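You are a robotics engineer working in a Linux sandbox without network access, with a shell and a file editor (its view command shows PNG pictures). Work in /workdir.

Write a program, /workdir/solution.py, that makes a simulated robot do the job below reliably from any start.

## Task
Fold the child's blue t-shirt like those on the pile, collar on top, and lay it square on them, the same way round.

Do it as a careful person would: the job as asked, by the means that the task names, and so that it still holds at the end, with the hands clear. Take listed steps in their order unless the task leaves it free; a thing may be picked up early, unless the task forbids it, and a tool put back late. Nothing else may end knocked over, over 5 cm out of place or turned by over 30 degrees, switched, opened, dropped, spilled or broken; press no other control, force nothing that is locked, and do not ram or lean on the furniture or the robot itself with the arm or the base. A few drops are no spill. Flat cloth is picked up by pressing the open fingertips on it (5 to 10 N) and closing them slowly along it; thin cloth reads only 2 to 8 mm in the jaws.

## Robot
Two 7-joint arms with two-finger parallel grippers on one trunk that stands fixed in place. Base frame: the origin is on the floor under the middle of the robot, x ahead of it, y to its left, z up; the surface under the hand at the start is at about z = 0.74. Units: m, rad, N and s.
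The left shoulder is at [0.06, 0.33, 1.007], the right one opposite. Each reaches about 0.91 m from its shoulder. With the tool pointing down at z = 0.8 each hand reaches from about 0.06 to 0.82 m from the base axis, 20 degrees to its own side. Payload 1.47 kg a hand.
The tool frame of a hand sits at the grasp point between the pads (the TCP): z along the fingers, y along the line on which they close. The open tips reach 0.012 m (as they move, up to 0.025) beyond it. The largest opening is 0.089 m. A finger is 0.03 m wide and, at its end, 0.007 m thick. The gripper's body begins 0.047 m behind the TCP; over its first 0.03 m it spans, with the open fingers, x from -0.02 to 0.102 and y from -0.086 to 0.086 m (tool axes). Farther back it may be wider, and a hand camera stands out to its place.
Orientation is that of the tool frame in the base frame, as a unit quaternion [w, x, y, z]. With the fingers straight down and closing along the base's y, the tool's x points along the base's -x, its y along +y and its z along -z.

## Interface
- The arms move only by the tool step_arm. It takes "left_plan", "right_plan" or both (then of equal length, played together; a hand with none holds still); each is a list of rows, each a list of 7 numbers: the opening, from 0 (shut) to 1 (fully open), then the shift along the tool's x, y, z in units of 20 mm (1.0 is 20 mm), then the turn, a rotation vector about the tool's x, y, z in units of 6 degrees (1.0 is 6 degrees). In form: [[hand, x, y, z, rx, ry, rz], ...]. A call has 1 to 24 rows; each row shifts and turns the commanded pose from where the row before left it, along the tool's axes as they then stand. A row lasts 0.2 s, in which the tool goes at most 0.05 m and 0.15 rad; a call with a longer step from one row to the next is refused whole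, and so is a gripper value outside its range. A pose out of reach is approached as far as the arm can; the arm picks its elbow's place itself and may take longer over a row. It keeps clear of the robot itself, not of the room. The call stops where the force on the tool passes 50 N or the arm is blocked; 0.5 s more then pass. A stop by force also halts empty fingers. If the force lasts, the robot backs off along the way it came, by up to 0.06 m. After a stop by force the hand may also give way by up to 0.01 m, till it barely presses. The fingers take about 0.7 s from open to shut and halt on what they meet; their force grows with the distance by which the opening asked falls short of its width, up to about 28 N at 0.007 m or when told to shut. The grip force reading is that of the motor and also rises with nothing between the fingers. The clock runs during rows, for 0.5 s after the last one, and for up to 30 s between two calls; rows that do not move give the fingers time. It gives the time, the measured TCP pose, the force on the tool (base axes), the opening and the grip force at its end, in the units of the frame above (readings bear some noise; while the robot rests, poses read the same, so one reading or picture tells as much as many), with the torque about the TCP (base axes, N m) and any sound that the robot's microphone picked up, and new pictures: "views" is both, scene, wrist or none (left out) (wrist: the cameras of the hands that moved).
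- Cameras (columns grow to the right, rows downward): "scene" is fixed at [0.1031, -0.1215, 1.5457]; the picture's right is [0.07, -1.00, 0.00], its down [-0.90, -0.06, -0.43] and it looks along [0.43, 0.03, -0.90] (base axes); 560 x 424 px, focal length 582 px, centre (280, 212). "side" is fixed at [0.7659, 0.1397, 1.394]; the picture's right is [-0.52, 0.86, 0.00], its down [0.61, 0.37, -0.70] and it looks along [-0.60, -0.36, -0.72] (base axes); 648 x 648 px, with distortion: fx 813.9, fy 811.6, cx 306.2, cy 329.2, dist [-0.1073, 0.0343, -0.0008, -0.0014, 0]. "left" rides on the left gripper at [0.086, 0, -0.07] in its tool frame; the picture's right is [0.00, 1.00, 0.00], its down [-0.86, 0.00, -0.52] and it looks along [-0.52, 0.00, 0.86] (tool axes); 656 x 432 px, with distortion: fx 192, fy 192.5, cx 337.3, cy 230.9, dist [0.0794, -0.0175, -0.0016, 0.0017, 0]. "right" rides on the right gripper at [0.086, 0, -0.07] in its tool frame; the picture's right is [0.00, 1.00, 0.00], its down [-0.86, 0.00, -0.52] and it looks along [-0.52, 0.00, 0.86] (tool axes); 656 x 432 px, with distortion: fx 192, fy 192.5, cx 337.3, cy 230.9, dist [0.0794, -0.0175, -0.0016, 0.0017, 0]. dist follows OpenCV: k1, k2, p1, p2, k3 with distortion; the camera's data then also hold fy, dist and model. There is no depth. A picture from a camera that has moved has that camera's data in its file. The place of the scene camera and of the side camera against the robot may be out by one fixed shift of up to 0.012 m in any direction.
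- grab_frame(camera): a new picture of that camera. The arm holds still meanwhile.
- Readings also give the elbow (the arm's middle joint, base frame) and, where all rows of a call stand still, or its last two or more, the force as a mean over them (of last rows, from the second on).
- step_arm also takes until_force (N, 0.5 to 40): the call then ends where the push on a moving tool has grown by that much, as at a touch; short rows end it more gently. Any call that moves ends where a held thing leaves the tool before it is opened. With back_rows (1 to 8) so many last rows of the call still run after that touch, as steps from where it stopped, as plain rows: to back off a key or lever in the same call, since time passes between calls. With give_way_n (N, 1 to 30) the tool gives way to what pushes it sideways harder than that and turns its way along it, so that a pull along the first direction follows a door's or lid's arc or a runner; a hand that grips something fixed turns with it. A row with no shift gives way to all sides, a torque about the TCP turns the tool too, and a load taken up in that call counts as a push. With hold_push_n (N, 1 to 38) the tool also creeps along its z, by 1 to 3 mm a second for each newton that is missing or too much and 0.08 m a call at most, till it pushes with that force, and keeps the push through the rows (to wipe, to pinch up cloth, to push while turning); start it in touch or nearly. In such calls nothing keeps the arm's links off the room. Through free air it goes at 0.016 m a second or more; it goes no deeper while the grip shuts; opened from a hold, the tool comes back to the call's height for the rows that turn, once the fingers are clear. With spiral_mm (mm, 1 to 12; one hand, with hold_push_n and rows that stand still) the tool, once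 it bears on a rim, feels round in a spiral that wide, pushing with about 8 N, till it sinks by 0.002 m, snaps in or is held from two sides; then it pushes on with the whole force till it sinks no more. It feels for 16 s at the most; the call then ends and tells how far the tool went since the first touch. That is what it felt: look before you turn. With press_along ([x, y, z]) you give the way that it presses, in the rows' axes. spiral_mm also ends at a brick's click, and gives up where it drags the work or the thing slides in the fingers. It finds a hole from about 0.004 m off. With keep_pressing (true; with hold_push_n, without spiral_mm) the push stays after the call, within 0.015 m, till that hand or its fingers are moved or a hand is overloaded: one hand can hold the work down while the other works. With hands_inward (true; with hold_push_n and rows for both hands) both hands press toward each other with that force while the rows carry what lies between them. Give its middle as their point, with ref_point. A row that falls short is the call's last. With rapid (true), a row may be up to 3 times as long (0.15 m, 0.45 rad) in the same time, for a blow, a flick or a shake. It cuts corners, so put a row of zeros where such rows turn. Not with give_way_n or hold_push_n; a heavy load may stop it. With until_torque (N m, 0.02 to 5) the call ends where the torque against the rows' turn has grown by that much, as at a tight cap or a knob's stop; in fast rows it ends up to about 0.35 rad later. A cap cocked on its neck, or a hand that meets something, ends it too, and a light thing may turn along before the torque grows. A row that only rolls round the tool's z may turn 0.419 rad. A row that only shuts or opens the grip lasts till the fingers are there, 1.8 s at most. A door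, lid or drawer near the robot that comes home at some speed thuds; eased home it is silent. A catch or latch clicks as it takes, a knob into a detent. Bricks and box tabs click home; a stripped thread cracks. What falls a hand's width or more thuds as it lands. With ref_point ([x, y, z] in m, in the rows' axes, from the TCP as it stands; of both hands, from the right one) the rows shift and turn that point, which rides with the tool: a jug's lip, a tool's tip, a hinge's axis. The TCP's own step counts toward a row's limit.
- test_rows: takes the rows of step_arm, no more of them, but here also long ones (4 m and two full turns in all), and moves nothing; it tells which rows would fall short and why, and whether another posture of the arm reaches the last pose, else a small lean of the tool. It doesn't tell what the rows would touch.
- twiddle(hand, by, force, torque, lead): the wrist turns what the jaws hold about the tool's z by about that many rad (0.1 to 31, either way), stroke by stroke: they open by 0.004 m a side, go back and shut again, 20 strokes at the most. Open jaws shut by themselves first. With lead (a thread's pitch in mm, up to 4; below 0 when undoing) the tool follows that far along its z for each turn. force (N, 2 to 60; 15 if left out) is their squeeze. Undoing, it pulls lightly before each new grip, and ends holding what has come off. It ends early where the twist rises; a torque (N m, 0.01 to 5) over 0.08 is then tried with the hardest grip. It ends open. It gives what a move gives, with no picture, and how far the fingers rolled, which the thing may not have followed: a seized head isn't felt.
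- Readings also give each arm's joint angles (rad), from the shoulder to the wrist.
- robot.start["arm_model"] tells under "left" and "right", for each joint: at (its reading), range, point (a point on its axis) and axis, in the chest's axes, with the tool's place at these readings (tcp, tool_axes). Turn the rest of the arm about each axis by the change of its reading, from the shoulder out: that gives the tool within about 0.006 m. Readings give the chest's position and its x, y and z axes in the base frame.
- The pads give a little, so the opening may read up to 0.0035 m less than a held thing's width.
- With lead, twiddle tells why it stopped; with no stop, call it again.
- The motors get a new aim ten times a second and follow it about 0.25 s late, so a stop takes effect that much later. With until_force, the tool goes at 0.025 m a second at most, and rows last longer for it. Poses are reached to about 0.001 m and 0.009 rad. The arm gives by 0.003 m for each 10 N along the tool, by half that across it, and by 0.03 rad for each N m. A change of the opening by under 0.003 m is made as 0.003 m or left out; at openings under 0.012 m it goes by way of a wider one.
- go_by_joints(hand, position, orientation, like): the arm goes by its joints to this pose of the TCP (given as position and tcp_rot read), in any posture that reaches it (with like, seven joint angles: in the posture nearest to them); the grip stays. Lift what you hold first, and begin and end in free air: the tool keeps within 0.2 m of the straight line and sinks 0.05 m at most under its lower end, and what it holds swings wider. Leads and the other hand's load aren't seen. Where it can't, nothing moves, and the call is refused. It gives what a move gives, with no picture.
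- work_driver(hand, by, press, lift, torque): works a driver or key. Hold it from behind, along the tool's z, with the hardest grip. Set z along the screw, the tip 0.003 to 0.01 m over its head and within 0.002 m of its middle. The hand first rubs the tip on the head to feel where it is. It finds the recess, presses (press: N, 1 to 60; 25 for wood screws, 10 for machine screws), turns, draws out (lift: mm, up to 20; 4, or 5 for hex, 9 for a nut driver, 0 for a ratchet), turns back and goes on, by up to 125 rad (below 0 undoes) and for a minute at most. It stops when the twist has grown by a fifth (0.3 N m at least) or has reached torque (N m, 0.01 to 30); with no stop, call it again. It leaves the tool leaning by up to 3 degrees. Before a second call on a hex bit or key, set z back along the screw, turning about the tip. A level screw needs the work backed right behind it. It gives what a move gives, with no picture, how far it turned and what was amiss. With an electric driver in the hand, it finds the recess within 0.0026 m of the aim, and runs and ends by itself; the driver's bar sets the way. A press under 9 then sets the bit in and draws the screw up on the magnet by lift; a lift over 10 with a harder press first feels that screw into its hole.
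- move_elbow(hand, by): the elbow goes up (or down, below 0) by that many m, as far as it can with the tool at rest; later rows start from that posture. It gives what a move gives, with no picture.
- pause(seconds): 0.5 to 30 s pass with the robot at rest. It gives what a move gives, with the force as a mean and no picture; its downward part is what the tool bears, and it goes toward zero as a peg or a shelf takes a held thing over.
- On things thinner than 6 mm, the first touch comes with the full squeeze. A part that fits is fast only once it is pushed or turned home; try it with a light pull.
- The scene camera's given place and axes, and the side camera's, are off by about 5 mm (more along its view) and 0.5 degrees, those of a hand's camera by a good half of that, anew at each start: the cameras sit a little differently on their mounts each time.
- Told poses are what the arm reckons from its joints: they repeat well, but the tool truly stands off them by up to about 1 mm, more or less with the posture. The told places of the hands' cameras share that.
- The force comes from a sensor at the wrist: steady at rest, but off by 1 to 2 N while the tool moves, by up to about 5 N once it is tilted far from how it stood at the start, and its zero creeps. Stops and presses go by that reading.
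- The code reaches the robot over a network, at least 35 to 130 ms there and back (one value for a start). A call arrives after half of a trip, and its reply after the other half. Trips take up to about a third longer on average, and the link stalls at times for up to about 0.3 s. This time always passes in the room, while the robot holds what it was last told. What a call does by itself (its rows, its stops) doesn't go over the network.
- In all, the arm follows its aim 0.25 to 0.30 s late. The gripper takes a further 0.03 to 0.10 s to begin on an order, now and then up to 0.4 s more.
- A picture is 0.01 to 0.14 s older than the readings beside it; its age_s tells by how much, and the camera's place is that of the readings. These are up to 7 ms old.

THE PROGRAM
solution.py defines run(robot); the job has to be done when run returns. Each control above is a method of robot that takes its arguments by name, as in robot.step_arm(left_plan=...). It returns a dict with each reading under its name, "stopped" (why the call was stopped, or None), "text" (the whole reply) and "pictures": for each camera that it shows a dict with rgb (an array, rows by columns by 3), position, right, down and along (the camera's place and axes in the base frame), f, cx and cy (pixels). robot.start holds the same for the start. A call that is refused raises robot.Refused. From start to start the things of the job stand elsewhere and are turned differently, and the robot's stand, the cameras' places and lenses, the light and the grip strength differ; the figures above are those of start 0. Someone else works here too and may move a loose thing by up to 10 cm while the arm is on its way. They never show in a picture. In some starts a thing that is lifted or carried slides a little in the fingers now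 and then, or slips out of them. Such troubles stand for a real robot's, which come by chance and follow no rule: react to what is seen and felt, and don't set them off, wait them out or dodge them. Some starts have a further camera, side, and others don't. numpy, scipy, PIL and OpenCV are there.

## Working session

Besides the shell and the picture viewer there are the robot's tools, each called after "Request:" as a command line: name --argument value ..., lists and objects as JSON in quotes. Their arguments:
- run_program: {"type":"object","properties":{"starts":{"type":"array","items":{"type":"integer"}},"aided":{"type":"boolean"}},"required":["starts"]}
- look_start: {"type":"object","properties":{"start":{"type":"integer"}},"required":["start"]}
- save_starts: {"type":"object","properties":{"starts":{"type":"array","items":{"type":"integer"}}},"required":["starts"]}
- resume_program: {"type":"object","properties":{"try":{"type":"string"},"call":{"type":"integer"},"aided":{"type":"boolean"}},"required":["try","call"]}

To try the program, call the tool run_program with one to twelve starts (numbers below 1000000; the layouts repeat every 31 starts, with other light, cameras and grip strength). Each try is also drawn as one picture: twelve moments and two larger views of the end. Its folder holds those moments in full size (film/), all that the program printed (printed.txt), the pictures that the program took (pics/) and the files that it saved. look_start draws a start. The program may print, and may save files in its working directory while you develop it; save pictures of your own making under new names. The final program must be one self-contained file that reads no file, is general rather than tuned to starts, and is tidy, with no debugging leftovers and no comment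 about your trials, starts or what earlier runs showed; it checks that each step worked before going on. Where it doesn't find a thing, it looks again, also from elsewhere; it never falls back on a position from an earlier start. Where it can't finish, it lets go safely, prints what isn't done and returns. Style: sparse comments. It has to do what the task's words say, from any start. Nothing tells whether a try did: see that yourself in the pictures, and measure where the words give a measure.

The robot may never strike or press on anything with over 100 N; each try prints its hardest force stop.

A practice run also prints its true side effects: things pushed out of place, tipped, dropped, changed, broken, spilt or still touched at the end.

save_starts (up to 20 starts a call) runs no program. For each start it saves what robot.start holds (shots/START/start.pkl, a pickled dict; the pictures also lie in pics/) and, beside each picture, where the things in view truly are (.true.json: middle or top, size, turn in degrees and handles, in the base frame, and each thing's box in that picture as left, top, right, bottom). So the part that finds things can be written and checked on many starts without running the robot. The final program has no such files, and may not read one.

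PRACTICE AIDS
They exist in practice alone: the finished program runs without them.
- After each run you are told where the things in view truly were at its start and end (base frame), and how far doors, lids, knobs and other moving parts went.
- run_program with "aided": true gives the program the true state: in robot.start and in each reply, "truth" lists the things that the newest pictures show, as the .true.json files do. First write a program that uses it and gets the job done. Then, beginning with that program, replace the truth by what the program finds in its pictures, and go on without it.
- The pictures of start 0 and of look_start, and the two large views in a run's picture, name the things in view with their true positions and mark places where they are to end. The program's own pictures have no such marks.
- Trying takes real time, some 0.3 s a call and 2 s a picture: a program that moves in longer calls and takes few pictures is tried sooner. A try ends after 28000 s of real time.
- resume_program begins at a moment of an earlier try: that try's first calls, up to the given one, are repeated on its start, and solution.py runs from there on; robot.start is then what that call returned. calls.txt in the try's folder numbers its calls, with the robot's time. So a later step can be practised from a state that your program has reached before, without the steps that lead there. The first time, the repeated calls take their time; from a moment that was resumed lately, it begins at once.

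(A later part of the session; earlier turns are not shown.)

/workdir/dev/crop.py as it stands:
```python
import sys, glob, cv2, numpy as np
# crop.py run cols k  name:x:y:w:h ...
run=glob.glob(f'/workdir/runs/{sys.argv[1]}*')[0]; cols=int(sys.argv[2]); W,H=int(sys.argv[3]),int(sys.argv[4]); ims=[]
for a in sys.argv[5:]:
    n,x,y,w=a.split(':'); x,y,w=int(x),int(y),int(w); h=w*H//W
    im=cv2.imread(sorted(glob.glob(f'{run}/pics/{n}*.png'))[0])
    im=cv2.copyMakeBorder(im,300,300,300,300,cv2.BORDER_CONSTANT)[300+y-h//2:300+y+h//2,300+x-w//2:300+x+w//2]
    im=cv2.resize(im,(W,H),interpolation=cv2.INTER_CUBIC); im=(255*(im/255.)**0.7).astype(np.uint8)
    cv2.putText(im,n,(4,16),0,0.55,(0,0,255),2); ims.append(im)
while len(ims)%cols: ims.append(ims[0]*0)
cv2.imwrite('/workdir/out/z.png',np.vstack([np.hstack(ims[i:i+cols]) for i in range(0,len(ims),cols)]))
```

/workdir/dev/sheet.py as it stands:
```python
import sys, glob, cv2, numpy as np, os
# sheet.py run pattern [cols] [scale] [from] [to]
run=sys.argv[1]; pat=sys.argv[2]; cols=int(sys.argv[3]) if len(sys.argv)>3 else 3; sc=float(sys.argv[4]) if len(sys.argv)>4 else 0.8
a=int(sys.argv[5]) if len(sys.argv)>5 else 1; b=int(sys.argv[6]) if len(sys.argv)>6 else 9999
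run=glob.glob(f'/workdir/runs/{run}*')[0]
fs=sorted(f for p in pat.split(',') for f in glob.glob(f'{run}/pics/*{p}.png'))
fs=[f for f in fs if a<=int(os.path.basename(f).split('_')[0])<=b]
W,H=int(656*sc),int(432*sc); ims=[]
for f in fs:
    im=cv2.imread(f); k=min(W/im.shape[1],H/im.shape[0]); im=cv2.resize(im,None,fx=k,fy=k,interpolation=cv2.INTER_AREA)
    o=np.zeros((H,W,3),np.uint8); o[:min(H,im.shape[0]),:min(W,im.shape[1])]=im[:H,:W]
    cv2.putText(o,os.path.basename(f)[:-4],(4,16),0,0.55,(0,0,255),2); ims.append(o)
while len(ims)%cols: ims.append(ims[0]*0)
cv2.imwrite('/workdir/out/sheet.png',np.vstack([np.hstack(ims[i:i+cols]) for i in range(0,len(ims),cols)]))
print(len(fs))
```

```bash
cd /workdir; r=runs/010_start12; grep -A2 -E '^\[(touch|slide|shut|lift|lay|carried)|table' $r/printed.txt | grep -v '  left' | cut -c1-170; grep -E 'stop=[^N]|reach' $r/printed.txt | cut -c1-250; tail -1 $r/calls.txt; python3 dev/sheet.py 010 left,right,scene,side 4 0.7 5
```

```text
[touch] t=77.5 wall=21 stop=stopped in row 5 (right hand): the force on the tool changed by as much as was asked; the commanded pose now lies on the row's line, as far al
      right [0.4508, 0.0551, 0.7784] F [-0.5, 0.1, 0.7] w 0.053 ff 0.1 q [0.855, 0.445, 0.0, 2.136, -1.312, 0.466, 0.468]
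--
table [0.43503025 0.0551     0.74077262]
[slide] t=80.2 wall=41 stop=None
      right [0.4813, 0.0543, 0.7715] F [-0.8, 0.2, 0.7] w 0.0187 ff 0.5 q [0.815, 0.508, -0.016, 2.063, -1.311, 0.435, 0.417]
--
[shut] t=81.8 wall=55 stop=None
      right [0.4769, 0.0558, 0.7765] F [-0.3, 0.3, 0.6] w 0.0082 ff 19.4 q [0.82, 0.49, -0.009, 2.075, -1.3, 0.443, 0.412]
--
[lift] t=84.0 wall=73 stop=None
      right [0.5195, 0.0553, 0.9706] F [-0.3, 0.2, -0.4] w 0.0074 ff 19.0 q [0.515, 0.286, 0.279, 1.751, -0.36, 0.925, -0.607]
--
[lift] t=85.9 wall=88 stop=None
      right [0.601, 0.056, 1.0482] F [-0.1, 0.4, -1.1] w 0.007 ff 18.1 q [0.569, 0.929, 0.244, 0.424, -0.216, 1.773, -0.899]
--
[carried] t=91.1 wall=122 stop=None
      right [0.6022, -0.3884, 1.0439] F [-0.3, 0.2, -0.6] w 0.007 ff 18.1 q [0.108, 0.236, -0.248, 1.536, 0.052, 1.375, 1.173]
--
[lay] t=96.9 wall=158 stop=None
      right [0.4867, -0.4161, 0.9998] F [-0.3, 0.2, -0.2] w 0.0066 ff 18.1 q [0.054, -0.368, -0.298, 2.407, 0.089, 0.778, 1.025]
--
[lay] t=99.6 wall=171 stop=None
      right [0.406, -0.4388, 0.9387] F [-0.5, 0.1, -0.2] w 0.0066 ff 18.4 q [-0.045, -0.564, -0.354, 2.717, 0.026, 0.677, 0.927]
--
[lay] t=101.9 wall=187 stop=None
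      right [0.3612, -0.4505, 0.8197] F [-0.3, 0.6, 5.3] w 0.007 ff 18.1 q [0.065, -0.382, -0.597, 2.974, 0.122, 0.232, 0.675]
[touch] t=77.5 wall=21 stop=stopped in row 5 (right hand): the force on the tool changed by as much as was asked; the commanded pose now lies on the row's line, as far along as the tool got
      >> ['right hand out of reach, approached as far as the arm can: row 5 (row 5: the arm is stretched; short by 0.01 m and 0.035 rad)', "right joints allow a turn about the tool's z of: [4.014, -2.094]"]
90 107.1 s grab_frame
22
```

View /workdir/out/sheet.png

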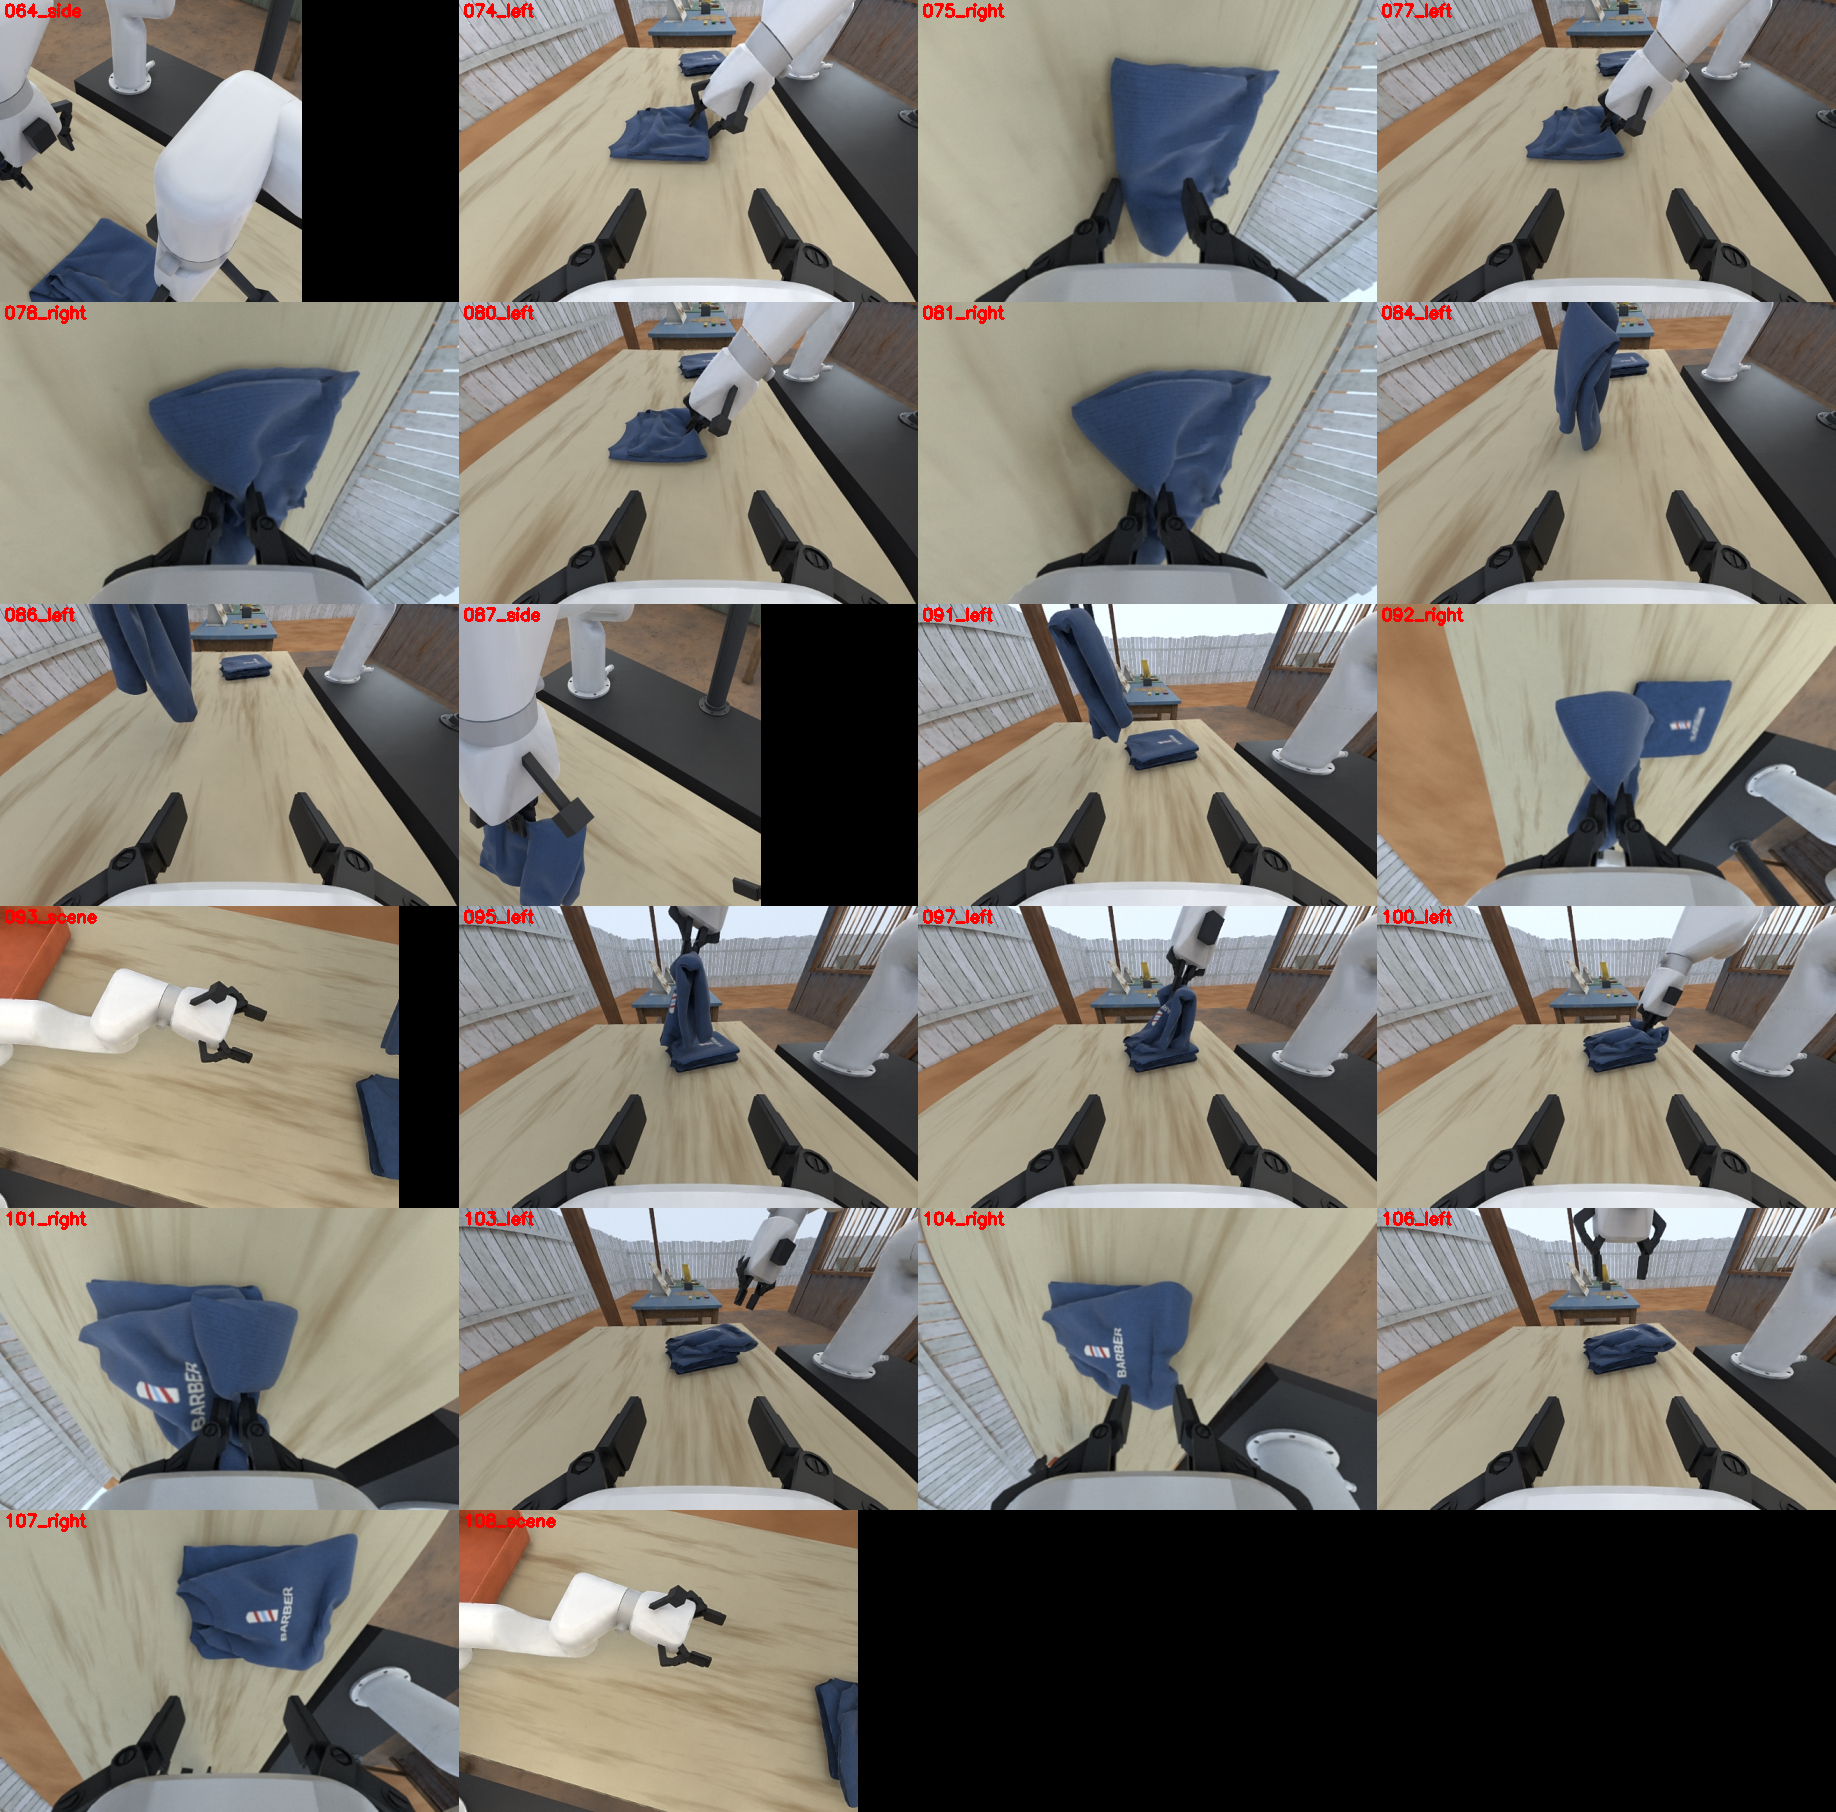

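```bash
cd /workdir; python3 dev/crop.py 010 3 600 440 075:340:220:330 078:340:220:330 091:260:130:280 095:340:140:240 097:360:140:240 101:280:220:400 103:360:180:180 104:290:200:300 107:380:130:300
```

```text
(no output)
```

View /workdir/out/z.png

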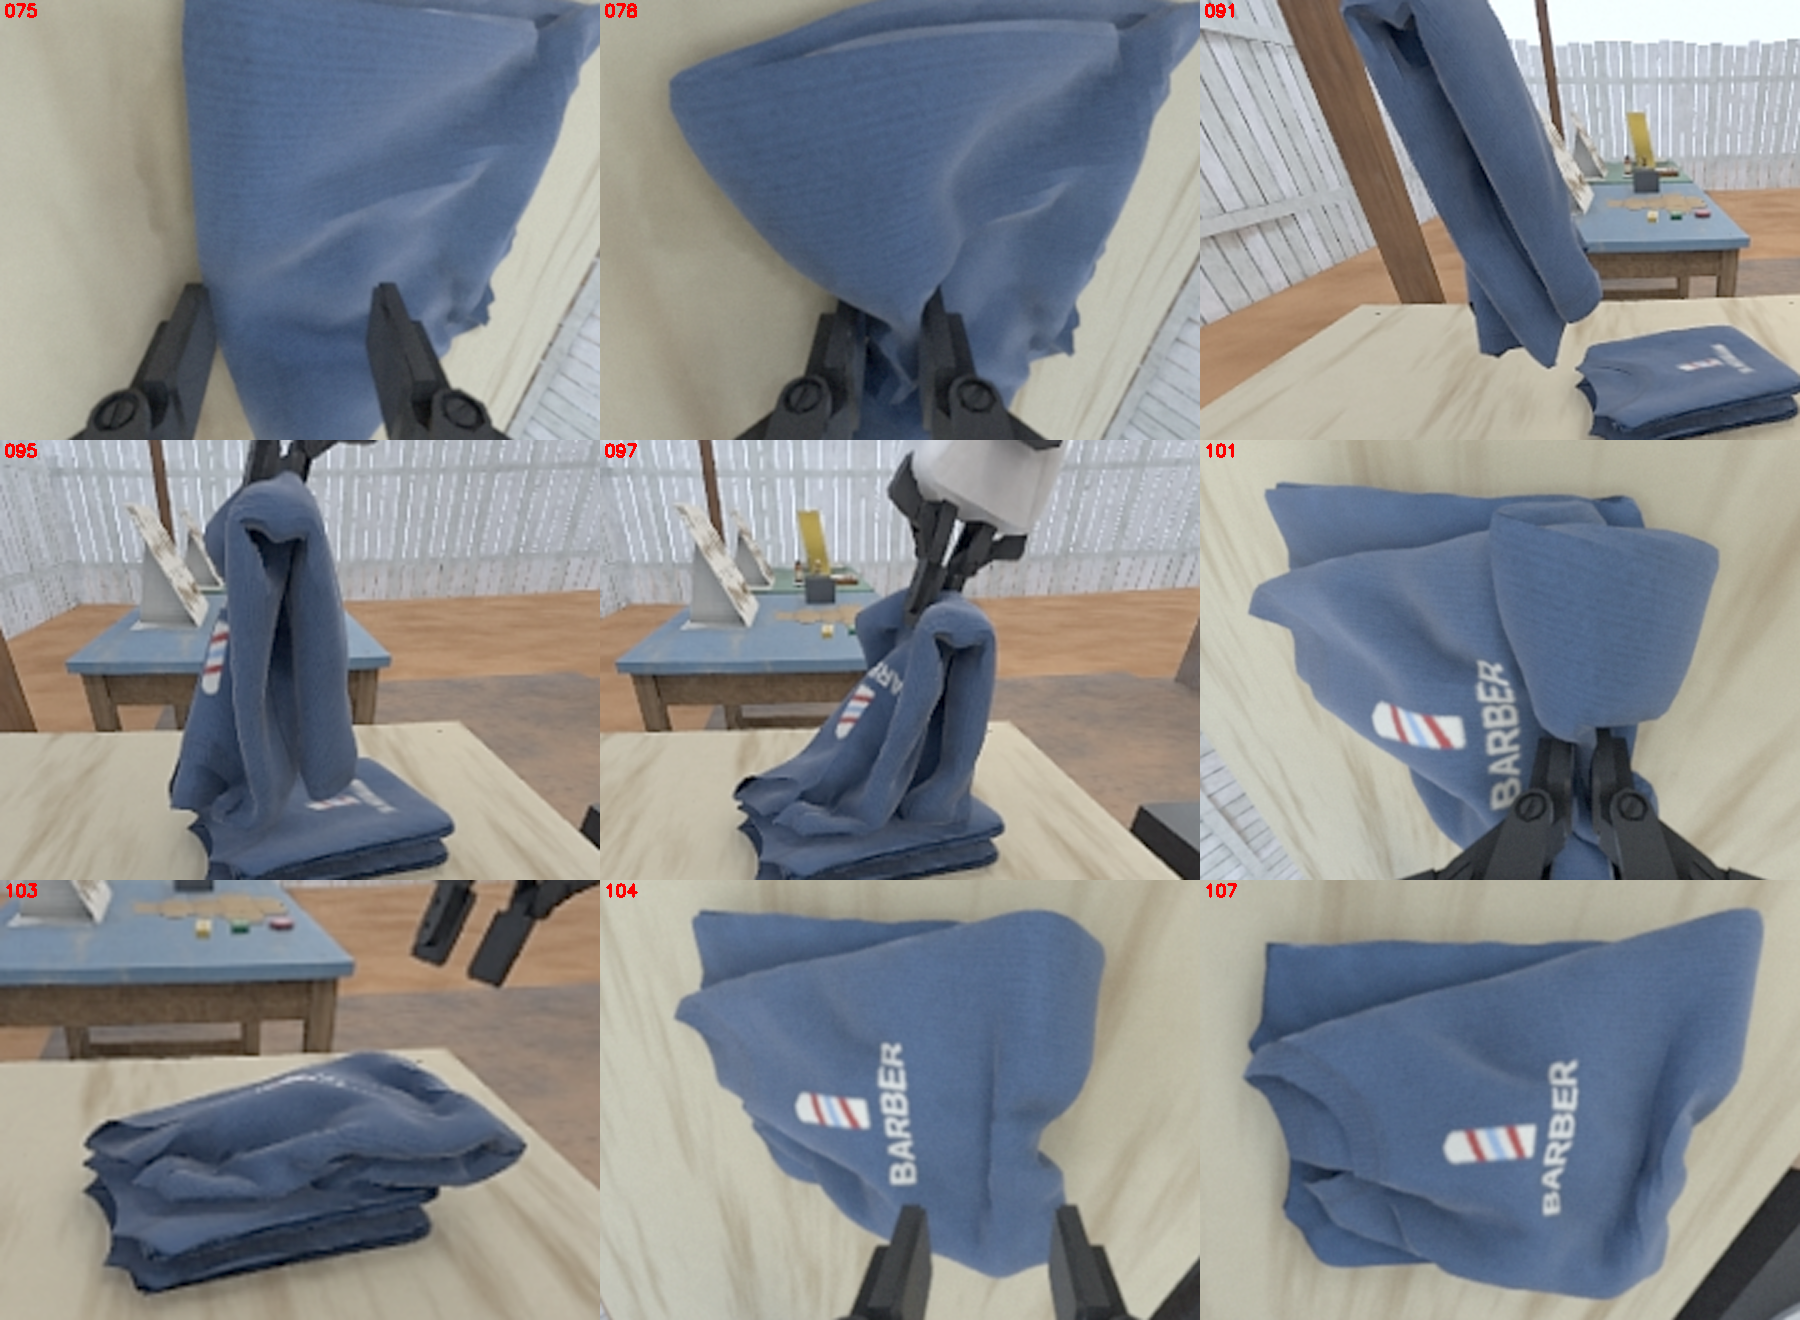

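```bash
cd /workdir; ls; ls dev runs; cat dev/lib0.py dev/lib1.py
```

```text
dev
out
pics
runs
shots
solution.py
start0
dev:
crop.py
e1.py
e2.py
e3.py
e4.py
e5.py
e6.py
e7.py
lib0.py
lib1.py
mont.py
overview.py
rv.py
sheet.py
vis.py

runs:
003_start12
004_start12
005_start12
006_start12
007_start12
008_start12
008_start4
009_start12
010_start12
import time, json
import numpy as np, cv2
from scipy.spatial.transform import Rotation as Rot

HANDS=('left','right')
DOWN=np.diag([-1.0,1.0,-1.0])
def Rz(a): return Rot.from_rotvec([0,0,a]).as_matrix()
def Rv(v): return Rot.from_rotvec(v).as_matrix()
def down(yaw=0.0): return Rz(yaw)@DOWN
rad=np.radians
class Bot:
    def __init__(s,robot):
        s.r=robot; s.last=robot.start; s.n=0; s.t0=time.time()
        s.grip={h:(lambda w: 0.0 if w<0.015 else min(1.0,w/0.0888))(robot.start[h+'_grip_width']) for h in HANDS}
    def pose(s,h):
        w,x,y,z=s.last[h+'_tcp_rot']
        return np.array(s.last[h+'_position'],float),Rot.from_quat([x,y,z,w]).as_matrix()
    def log(s,tag=''):
        r=s.last
        print('[%s] t=%.1f wall=%.0f stop=%s'%(tag,r['t'],time.time()-s.t0,r['stopped']))
        for h in HANDS:
            print('     ',h,r[h+'_position'],'F',r[h+'_force'],'w',r[h+'_grip_width'],'ff',r[h+'_finger_force'],'q',r[h+'_joint angles'])
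        extra=[l for l in r['text'].split('\n') if not l.startswith(('t:','left_','right_','chest','truth','pictures'))]
        if extra: print('      >>',extra)
    def step(s,tag='',**kw):
        s.last=s.r.step_arm(**kw)
        for h in HANDS:
            if kw.get(h+'_plan'): s.grip[h]=kw[h+'_plan'][-1][0]
        if tag: s.log(tag)
        return s.last
    def rows(s,h,path,start=None):
        p,R=start or s.pose(h); out=[]
        for q,Q,g in path:
            out.append([float(g)]+list(R.T@(q-p)/0.02)+list(Rot.from_matrix(R.T@Q).as_rotvec()/rad(6)))
            p,R=q,Q
        return [[float(v) for v in r] for r in out]
    def interp(s,ways,step=0.04,turn=0.12):
        cur={h:(*s.pose(h),s.grip[h]) for h in ways}; paths={h:[] for h in ways}
        for i in range(len(next(iter(ways.values())))):
            n=1; tg={}
            for h in ways:
                w=ways[h][i]; p,R,g=cur[h]
                tg[h]=(np.array(w[0],float),R if len(w)<2 or w[1] is None else w[1],g if len(w)<3 else w[2])
                n=max(n,int(np.ceil(np.linalg.norm(tg[h][0]-p)/step-1e-6)),int(np.ceil(Rot.from_matrix(R.T@tg[h][1]).magnitude()/turn-1e-6)))
            for h in ways:
                p,R,g=cur[h]; q,Q,G=tg[h]; rv=Rot.from_matrix(R.T@Q).as_rotvec()
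                for k in range(1,n+1): paths[h].append((p+(q-p)*k/n,R@Rv(rv*k/n),g+(G-g)*k/n))
                cur[h]=tg[h]
        return paths
    def go(s,tag='go',step=0.04,turn=0.12,left=None,right=None,**kw):
        ways={h:(w if isinstance(w,list) else [w]) for h,w in (('left',left),('right',right)) if w is not None}
        paths=s.interp(ways,step,turn)
        rows={h:s.rows(h,paths[h]) for h in paths}
        n=len(next(iter(rows.values())))
        for i in range(0,n,24):
            s.step(tag,**{h+'_plan':rows[h][i:i+24] for h in rows},**kw)
            if s.last['stopped']: break
        return s.last
    def snap(s,*cams):
        out=[]
        for c in cams:
            r=s.r.grab_frame(camera=c); out.append(r['pictures'][c])
        return out
    def truth(s):
        for t in s.last.get('truth',[]): print('   T',json.dumps(t))
Z=np.array([0,0,1.0])
TIP=0.025
def frame(b):
    t=[t for t in b.r.start['truth'] if 'neck' in t][0]
    c=np.array(t['own_corners']); o=(c[0]+c[1])/2; u=np.array(t['neck'])-o; u[2]=0; u/=np.linalg.norm(u); o[2]=0
    return o,u,np.cross(Z,u)
def lean(n,t):
    # wrist leans towards n by t: the finger on that side is the lower one
    return Rv(np.cross(Z,n)*t)
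def at(tip,R): return np.asarray(tip,float)-R[:,2]*TIP
def tipof(b,h):
    p,R=b.pose(h); return p+R[:,2]*TIP
def pinch(b,specs,W=0.030,push=6,z=0.748,N=7):
    g=W/0.0888
    b.go('low',step=0.03,**{h:(at(np.r_[(p+n*W/2)[:2],z],R),R,g) for h,(p,n,R) in specs.items()})
    b.step('press',hold_push_n=push,**{h+'_plan':[[g,0,0,0,0,0,0]]*4 for h in specs})
    plans={}
    for h,(p,n,R) in specs.items():
        d=R.T@(-n)*(W-0.004)/2/N/0.02
        plans[h+'_plan']=[[float(g*(1-(k+1)/N)),float(d[0]),float(d[1]),float(d[2]),0,0,0] for k in range(N)]+[[0,0,0,0,0,0,0]]
    b.step('close',hold_push_n=push,**plans)
def side_fold(b,o,u,v,s,near,far,half=0.093,pics=True):
    yaw=np.arctan2(u[1],u[0])+np.pi
    P=lambda a,c: o+u*a+v*s*c
    W=0.030; t0=rad(6)
    ca=rad(10)
    n1=v*s; p1=P(0.018,0.166-0.021); F1=down(yaw)
    n2=v*s*np.cos(ca)+u*np.sin(ca); p2=P(0.344,0.252)-n2*0.023; F2=down(yaw-s*ca)
    specs={near:(p1,n1,lean(n1,t0)@F1),far:(p2,n2,lean(n2,t0)@F2)}; flat={near:F1,far:F2}
    b.go('above',**{h:(at(np.r_[(p+n*W/2)[:2],0.80],R),R,W/0.0888) for h,(p,n,R) in specs.items()})
    pinch(b,specs,W)
    if pics: b.snap(near,far)
    ways={}; ends={}
    for h,(p,n,R) in specs.items():
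        q=tipof(b,h); a=(q-o)@u; r=(q-o)@v*s-half
        e=np.cross(Z,n); w=[]
        for th in np.linspace(0,np.pi,13)[1:]:
            k=th/np.pi
            Rr=Rv(u*s*th)@Rv(-e*np.sign(e@u)*s*(th+t0*(1-k)))@flat[h]
            hgt=0.8*r*np.sin(th)+0.008*k+0.002
            tip=P(a,half+r*np.cos(th)+0.018*k)+Z*(q[2]+hgt)
            w.append((at(tip,Rr),Rr,0))
        ways[h]=w
    b.go('fold',**ways)
    if pics: b.snap(near,far)
    b.go('open',**{h:[(w[-1][0]-v*s*0.004,None,0.12),(w[-1][0]-v*s*0.012,None,0.24),(w[-1][0]-v*s*0.024,None,0.24),(w[-1][0]-v*s*0.036+Z*0.003,None,0.24),(w[-1][0]-v*s*0.045+Z*0.02,None,0.24),(w[-1][0]-v*s*0.045+Z*0.06,None,0.24)] for h,w in ways.items()})
    if pics: b.snap(near,far)
def turn_to(b,targets,ntag=''):
    # targets: hand -> (pos, yaw0, yaw1, grip)
    n=int(max(abs(t[2]-t[1]) for t in targets.values())/1.5)+1
    ways={}
    for h,(p,a0,a1,g) in targets.items():
        p0=b.pose(h)[0]; ways[h]=[(p0+(np.array(p)-p0)*k/n,down(a0+(a1-a0)*k/n),g) for k in range(1,n+1)]
    b.go(ntag,turn=0.14,**ways)
def cross_fold(b,o,u,v,dirn,edge,line,vv=0.066,bite=0.028,t0=rad(9),t1=rad(10),loss=0.025,zend=0.016,hk=0.75,sweep=0.035):
    # dirn=+1: hem goes to collar; -1: collar goes to hem
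    yaw=np.arctan2(u[1],u[0]); n=-dirn*u; W=bite+0.008
    flat={'left':lean(v,rad(3))@down(yaw+rad(270)),'right':lean(-v,rad(3))@down(yaw-rad(270))}
    specs={h:(o+u*edge+v*s*vv-n*bite,n,lean(n,t0)@flat[h]) for h,s in (('left',1),('right',-1))}
    b.go('above',**{h:(at(np.r_[(p+n*W/2)[:2],0.79],R),R,W/0.0888) for h,(p,n_,R) in specs.items()})
    pinch(b,specs,W,z=0.752,N=8)
    b.snap('left','right')
    ways={}
    for h in specs:
        q=tipof(b,h); r=abs((q-o)@u-line); c=(q-o)@v; w=[]
        for th in np.linspace(0,np.pi,15)[1:]:
            k=th/np.pi; R=lean(n,t0*(1-k)-t1*k)@flat[h]
            w.append((at(o+u*line+v*c+n*(r*np.cos(th)+loss*k)+Z*(q[2]+hk*r*np.sin(th)+zend*k),R),R,0))
        ways[h]=w
    b.go('fold1',step=0.045,**{h:w[:9] for h,w in ways.items()})
    b.snap('left','side')
    b.go('fold2',step=0.045,**{h:w[9:] for h,w in ways.items()})
    b.snap('left','right')
    b.go('open',**{h:[(w[-1][0]-n*0.004,None,0.15),(w[-1][0]-n*0.012,None,0.3),(w[-1][0]-n*0.024,None,0.3),(w[-1][0]-n*sweep+Z*0.003,None,0.3),(w[-1][0]-n*(sweep+0.008)+Z*0.02,None,0.3),(w[-1][0]-n*(sweep+0.008)+Z*0.06,None,0.3)] for h,w in ways.items()})
    b.snap('left','right')
def ext(W): return 0.012+np.sqrt(0.055**2-(0.0355-(0.0889-W)/2)**2)-0.042
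def lookat(cam,target,up=Z):
    # tool pose whose camera is at cam and looks at target, a little above the fingers
    a=np.array(target,float)-cam; a/=np.linalg.norm(a)
    r=np.cross(a,up); r/=np.linalg.norm(r); d=np.cross(a,r)
    C=np.stack([r,d,a],1)@Rv([-rad(15),0,0])
    T=np.array([[0,1,0],[-0.857,0,-0.515],[-0.515,0,0.857]]).T
    R=C@T.T; U,_,V=np.linalg.svd(R); R=U@V
    return np.array(cam)-R@np.array([0.086,0,-0.07]),R
def scoop(b,h,edge,d,F,t=rad(35),W=0.055,under=0.022,pics=()):
    n=-d; R=lean(n,t)@F
    c=lean(n,t)@n   # towards the lower finger
    def tcp(low,w): return low-c*(w/2+0.007)-R[:,2]*ext(w)
    g=W/0.0888
    p=np.array(edge,float)+n*0.018
    b.go('above',**{h:(tcp(np.r_[p[:2],0.79],W),R,g)})
    b.go('low',**{h:(tcp(np.r_[p[:2],0.746],W),R,g)})
    b.go('touch',step=0.003,until_force=2.5,**{h:(tcp(np.r_[p[:2],0.734],W),R,g)})
    low=b.pose(h)[0]+c*(W/2+0.007)+R[:,2]*ext(W); print('table',low)
    low[2]+=0.0005
    b.snap(*pics)
    low=low+d*0.018
    w=[(tcp(low,W),R,g)]
    for k in np.linspace(0,1,8)[1:]:
        ww=W+(0.02-W)*k; w.append((tcp(low+d*(under+0.006)*k,ww),R,ww/0.0888))
    b.go('slide',step=0.01,**{h:w})
    b.snap(*pics)
    low=low+d*(under+0.006)
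    b.go('shut',**{h:[(tcp(low+Z*0.003,0.015),R,0.12),(tcp(low+Z*0.006,0.012),R,0.0),(tcp(low+Z*0.008,0.012),R,0.0),(tcp(low+Z*0.008,0.012),R,0.0)]})
    b.snap(*pics)
```

```bash
cd /workdir; cat dev/e5.py dev/e6.py dev/e7.py; cat dev/vis.py dev/sheet.py dev/rv.py dev/crop.py
```

```text
def run(robot):
    b=Bot(robot); o,u,v=frame(b); print('FRAME',o.tolist(),u.tolist())
    L=np.array([0.5,0.28,0.95]); R=np.array([0.33,-0.1,0.92])
    b.go('pre',left=[(L,down(rad(a)),0.35) for a in (90,180)],right=[(R,down(-rad(a)),0.35) for a in (90,180)],turn=0.14)
    side_fold(b,o,u,v,1,'right','left')
    b.go('swap',left=[([0.5,0.3,0.92],down(np.pi)),([0.3,0.2,0.9],)],right=[([0.35,-0.18,0.92],down(np.pi)),([0.55,-0.18,0.9],)])
    side_fold(b,o,u,v,-1,'left','right')
    b.go('look',left=([0.45,0.25,1.0],down(np.pi),1),right=([0.45,-0.15,1.0],down(np.pi),1))
    b.snap('left','right','scene','side')
    b.truth()
def run(robot):
    b=Bot(robot)
    o=np.array([0.2405,0.0555,0]); u=np.array([1.0,0,0]); v=np.cross(Z,u)
    turn_to(b,{'left':([0.3,0.18,0.88],np.pi,rad(270),0.4),'right':([0.3,-0.07,0.88],-np.pi,-rad(270),0.4)})
    cross_fold(b,o,u,v,1,0.0,0.205)
    b.go('look',left=([0.52,0.2,0.95],None,1),right=([0.52,-0.1,0.95],None,1))
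    b.snap('left','right','scene','side')
    b.truth()
def run(robot):
    b=Bot(robot)
    u=np.array([1.0,0,0]); v=np.cross(Z,u)
    turn_to(b,{'right':([0.42,-0.05,0.92],-rad(270),-rad(90),0.6),'left':([0.5,0.3,0.92],rad(270),rad(270),1)})
    cam=lookat(np.array([0.46,0.34,0.98]),[0.47,0.05,0.77]); print(cam)
    b.go('watch',left=cam)
    F=down(-rad(90))
    scoop(b,'right',[0.453,0.055,0],u,F,pics=('left','right'))
    q=tipof(b,'right'); L=0.2; w=[]
    for th in np.linspace(0,np.pi/2,7)[1:]:
        R=lean(-u,rad(35)*(1-th/(np.pi/2)))@F
        w.append((at(q+u*0.6*L*(1-np.cos(th))+Z*(L+0.07)*np.sin(th),R),R,0))
    b.go('lift',right=w[:3]); b.snap('left')
    b.go('lift',right=w[3:]); b.snap('left','side')
    pc=np.array([0.461,-0.424,0]); pa=rad(14.5); pu=np.array([np.cos(pa),np.sin(pa),0])
    top=0.782
    start=pc+pu*(0.115+0.03)+Z*(top+0.235+TIP)
    turn_to(b,{'right':(start,-rad(90),-rad(270)+pa,0)},'carried')
    b.go('watch',left=lookat(np.array([0.50,-0.02,0.98]),[0.47,-0.42,0.82]))
    b.snap('left','right','scene')
    F=down(-rad(270)+pa); w=[]
    end=pc-pu*(0.115-0.02)
    for th in np.linspace(0,np.pi/2,11)[1:]:
        R=lean(-pu,rad(20)*min(1,th/0.4))@F
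        x=(0.115+0.03)-(0.24)*np.sin(th); z=top+0.012+0.205*np.cos(th)
        w.append((at(pc+pu*x+Z*z,R),R,0))
    b.go('lay',step=0.03,right=w[:3]); b.snap('left')
    b.go('lay',step=0.03,right=w[3:6]); b.snap('left')
    b.go('lay',step=0.03,right=w[6:]); b.snap('left','right')
    p=w[-1][0]
    b.go('open',right=[(p-pu*0.004,None,0.25),(p-pu*0.012,None,0.45),(p-pu*0.024+Z*0.005,None,0.45),(p-pu*0.036+Z*0.015,None,0.45),(p-pu*0.045+Z*0.03,None,0.45),(p-pu*0.045+Z*0.09,None,0.45)])
    b.snap('left','right')
    b.go('look',right=(pc+np.array([0,0.05,0.97]),F,1))
    b.snap('left','right','scene')
    b.truth()
import numpy as np, cv2, json, pickle
def project(cam,P):
    d=np.asarray(P,float)-np.asarray(cam['position'])
    z=d@np.asarray(cam['along']); zz=np.where(z>1e-3,z,np.nan)
    x=d@np.asarray(cam['right'])/zz; y=d@np.asarray(cam['down'])/zz
    if cam.get('dist') is not None:
        k1,k2,p1,p2,k3=cam['dist']; r2=x*x+y*y
        r2=np.where(r2<4.5,r2,np.nan)
        g=1+k1*r2+k2*r2*r2+k3*r2**3
        x,y=x*g+2*p1*x*y+p2*(r2+2*x*x), y*g+p1*(r2+2*y*y)+2*p2*x*y
    return np.stack([cam['f']*x+cam['cx'],cam.get('fy',cam['f'])*y+cam['cy']],-1)
def rect(cam,z=0.742,x0=0.1,x1=0.85,y0=-0.75,y1=0.5,res=0.001,grid=True):
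    xs=np.arange(x1,x0,-res); ys=np.arange(y1,y0,-res)
    X,Y=np.meshgrid(xs,ys,indexing='ij')
    uv=np.nan_to_num(project(cam,np.stack([X,Y,X*0+z],-1)),nan=-10).astype(np.float32)
    im=cv2.remap(np.ascontiguousarray(cam['rgb'][:,:,::-1]),uv[...,0],uv[...,1],cv2.INTER_CUBIC)
    if grid:
        for x in np.arange(np.ceil(x0*20)/20,x1,0.05):
            r=int(round((x1-x)/res)); cv2.putText(im,'%.2f'%x,(0,r),0,0.35,(0,0,255),1)
            for y in np.arange(np.ceil(y0*20)/20,y1,0.05):
                c=int(round((y1-y)/res)); cv2.circle(im,(c,r),1,(0,0,255),-1)
        for y in np.arange(np.ceil(y0*20)/20,y1,0.05):
            cv2.putText(im,'%.2f'%y,(int((y1-y)/res)-12,10),0,0.33,(0,0,255),1)
    return im
def load(png):
    c=json.load(open(png[:-4]+'.json')); c['rgb']=cv2.imread(png)[:,:,::-1]; return c
def start(s): return pickle.load(open(f'/workdir/shots/{s}/start.pkl','rb'))
import sys, glob, cv2, numpy as np, os
# sheet.py run pattern [cols] [scale] [from] [to]
run=sys.argv[1]; pat=sys.argv[2]; cols=int(sys.argv[3]) if len(sys.argv)>3 else 3; sc=float(sys.argv[4]) if len(sys.argv)>4 else 0.8
a=int(sys.argv[5]) if len(sys.argv)>5 else 1; b=int(sys.argv[6]) if len(sys.argv)>6 else 9999
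run=glob.glob(f'/workdir/runs/{run}*')[0]
fs=sorted(f for p in pat.split(',') for f in glob.glob(f'{run}/pics/*{p}.png'))
fs=[f for f in fs if a<=int(os.path.basename(f).split('_')[0])<=b]
W,H=int(656*sc),int(432*sc); ims=[]
for f in fs:
    im=cv2.imread(f); k=min(W/im.shape[1],H/im.shape[0]); im=cv2.resize(im,None,fx=k,fy=k,interpolation=cv2.INTER_AREA)
    o=np.zeros((H,W,3),np.uint8); o[:min(H,im.shape[0]),:min(W,im.shape[1])]=im[:H,:W]
    cv2.putText(o,os.path.basename(f)[:-4],(4,16),0,0.55,(0,0,255),2); ims.append(o)
while len(ims)%cols: ims.append(ims[0]*0)
cv2.imwrite('/workdir/out/sheet.png',np.vstack([np.hstack(ims[i:i+cols]) for i in range(0,len(ims),cols)]))
print(len(fs))
import sys, glob; sys.path.insert(0,'/workdir/dev')
from vis import *
# rv.py run z x0 x1 y0 y1 res pic [pic...]
run=glob.glob(f'/workdir/runs/{sys.argv[1]}*')[0]; z,x0,x1,y0,y1,res=map(float,sys.argv[2:8])
ims=[]
for p in sys.argv[8:]:
    f=sorted(glob.glob(f'{run}/pics/*{p}.png'))[-1]
    im=rect(load(f),z,x0,x1,y0,y1,res); ims.append(np.clip(255*(im/255.)**0.8,0,255).astype(np.uint8))
cv2.imwrite('/workdir/out/r.png',np.hstack(ims))
import sys, glob, cv2, numpy as np
# crop.py run cols k  name:x:y:w:h ...
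run=glob.glob(f'/workdir/runs/{sys.argv[1]}*')[0]; cols=int(sys.argv[2]); W,H=int(sys.argv[3]),int(sys.argv[4]); ims=[]
for a in sys.argv[5:]:
    n,x,y,w=a.split(':'); x,y,w=int(x),int(y),int(w); h=w*H//W
    im=cv2.imread(sorted(glob.glob(f'{run}/pics/{n}*.png'))[0])
    im=cv2.copyMakeBorder(im,300,300,300,300,cv2.BORDER_CONSTANT)[300+y-h//2:300+y+h//2,300+x-w//2:300+x+w//2]
    im=cv2.resize(im,(W,H),interpolation=cv2.INTER_CUBIC); im=(255*(im/255.)**0.7).astype(np.uint8)
    cv2.putText(im,n,(4,16),0,0.55,(0,0,255),2); ims.append(im)
while len(ims)%cols: ims.append(ims[0]*0)
cv2.imwrite('/workdir/out/z.png',np.vstack([np.hstack(ims[i:i+cols]) for i in range(0,len(ims),cols)]))
```

View /workdir/start0/pics/000_scene.png

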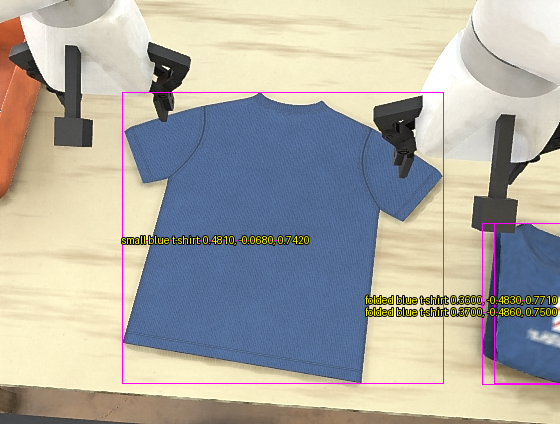

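```bash
cd /workdir; ls runs/010_start12 runs/010_start12/pics | head -80; python3 dev/sheet.py 010 left 3 0.75
```

```text
runs/010_start12:
calls.txt
film
film.png
pics
printed.txt
solution.py

runs/010_start12/pics:
064_side.json
064_side.png
074_left.json
074_left.png
075_right.json
075_right.png
077_left.json
077_left.png
078_right.json
078_right.png
080_left.json
080_left.png
081_right.json
081_right.png
084_left.json
084_left.png
086_left.json
086_left.png
087_side.json
087_side.png
091_left.json
091_left.png
092_right.json
092_right.png
093_scene.json
093_scene.png
095_left.json
095_left.png
097_left.json
097_left.png
100_left.json
100_left.png
101_right.json
101_right.png
103_left.json
103_left.png
104_right.json
104_right.png
106_left.json
106_left.png
107_right.json
107_right.png
108_scene.json
108_scene.png
11
```

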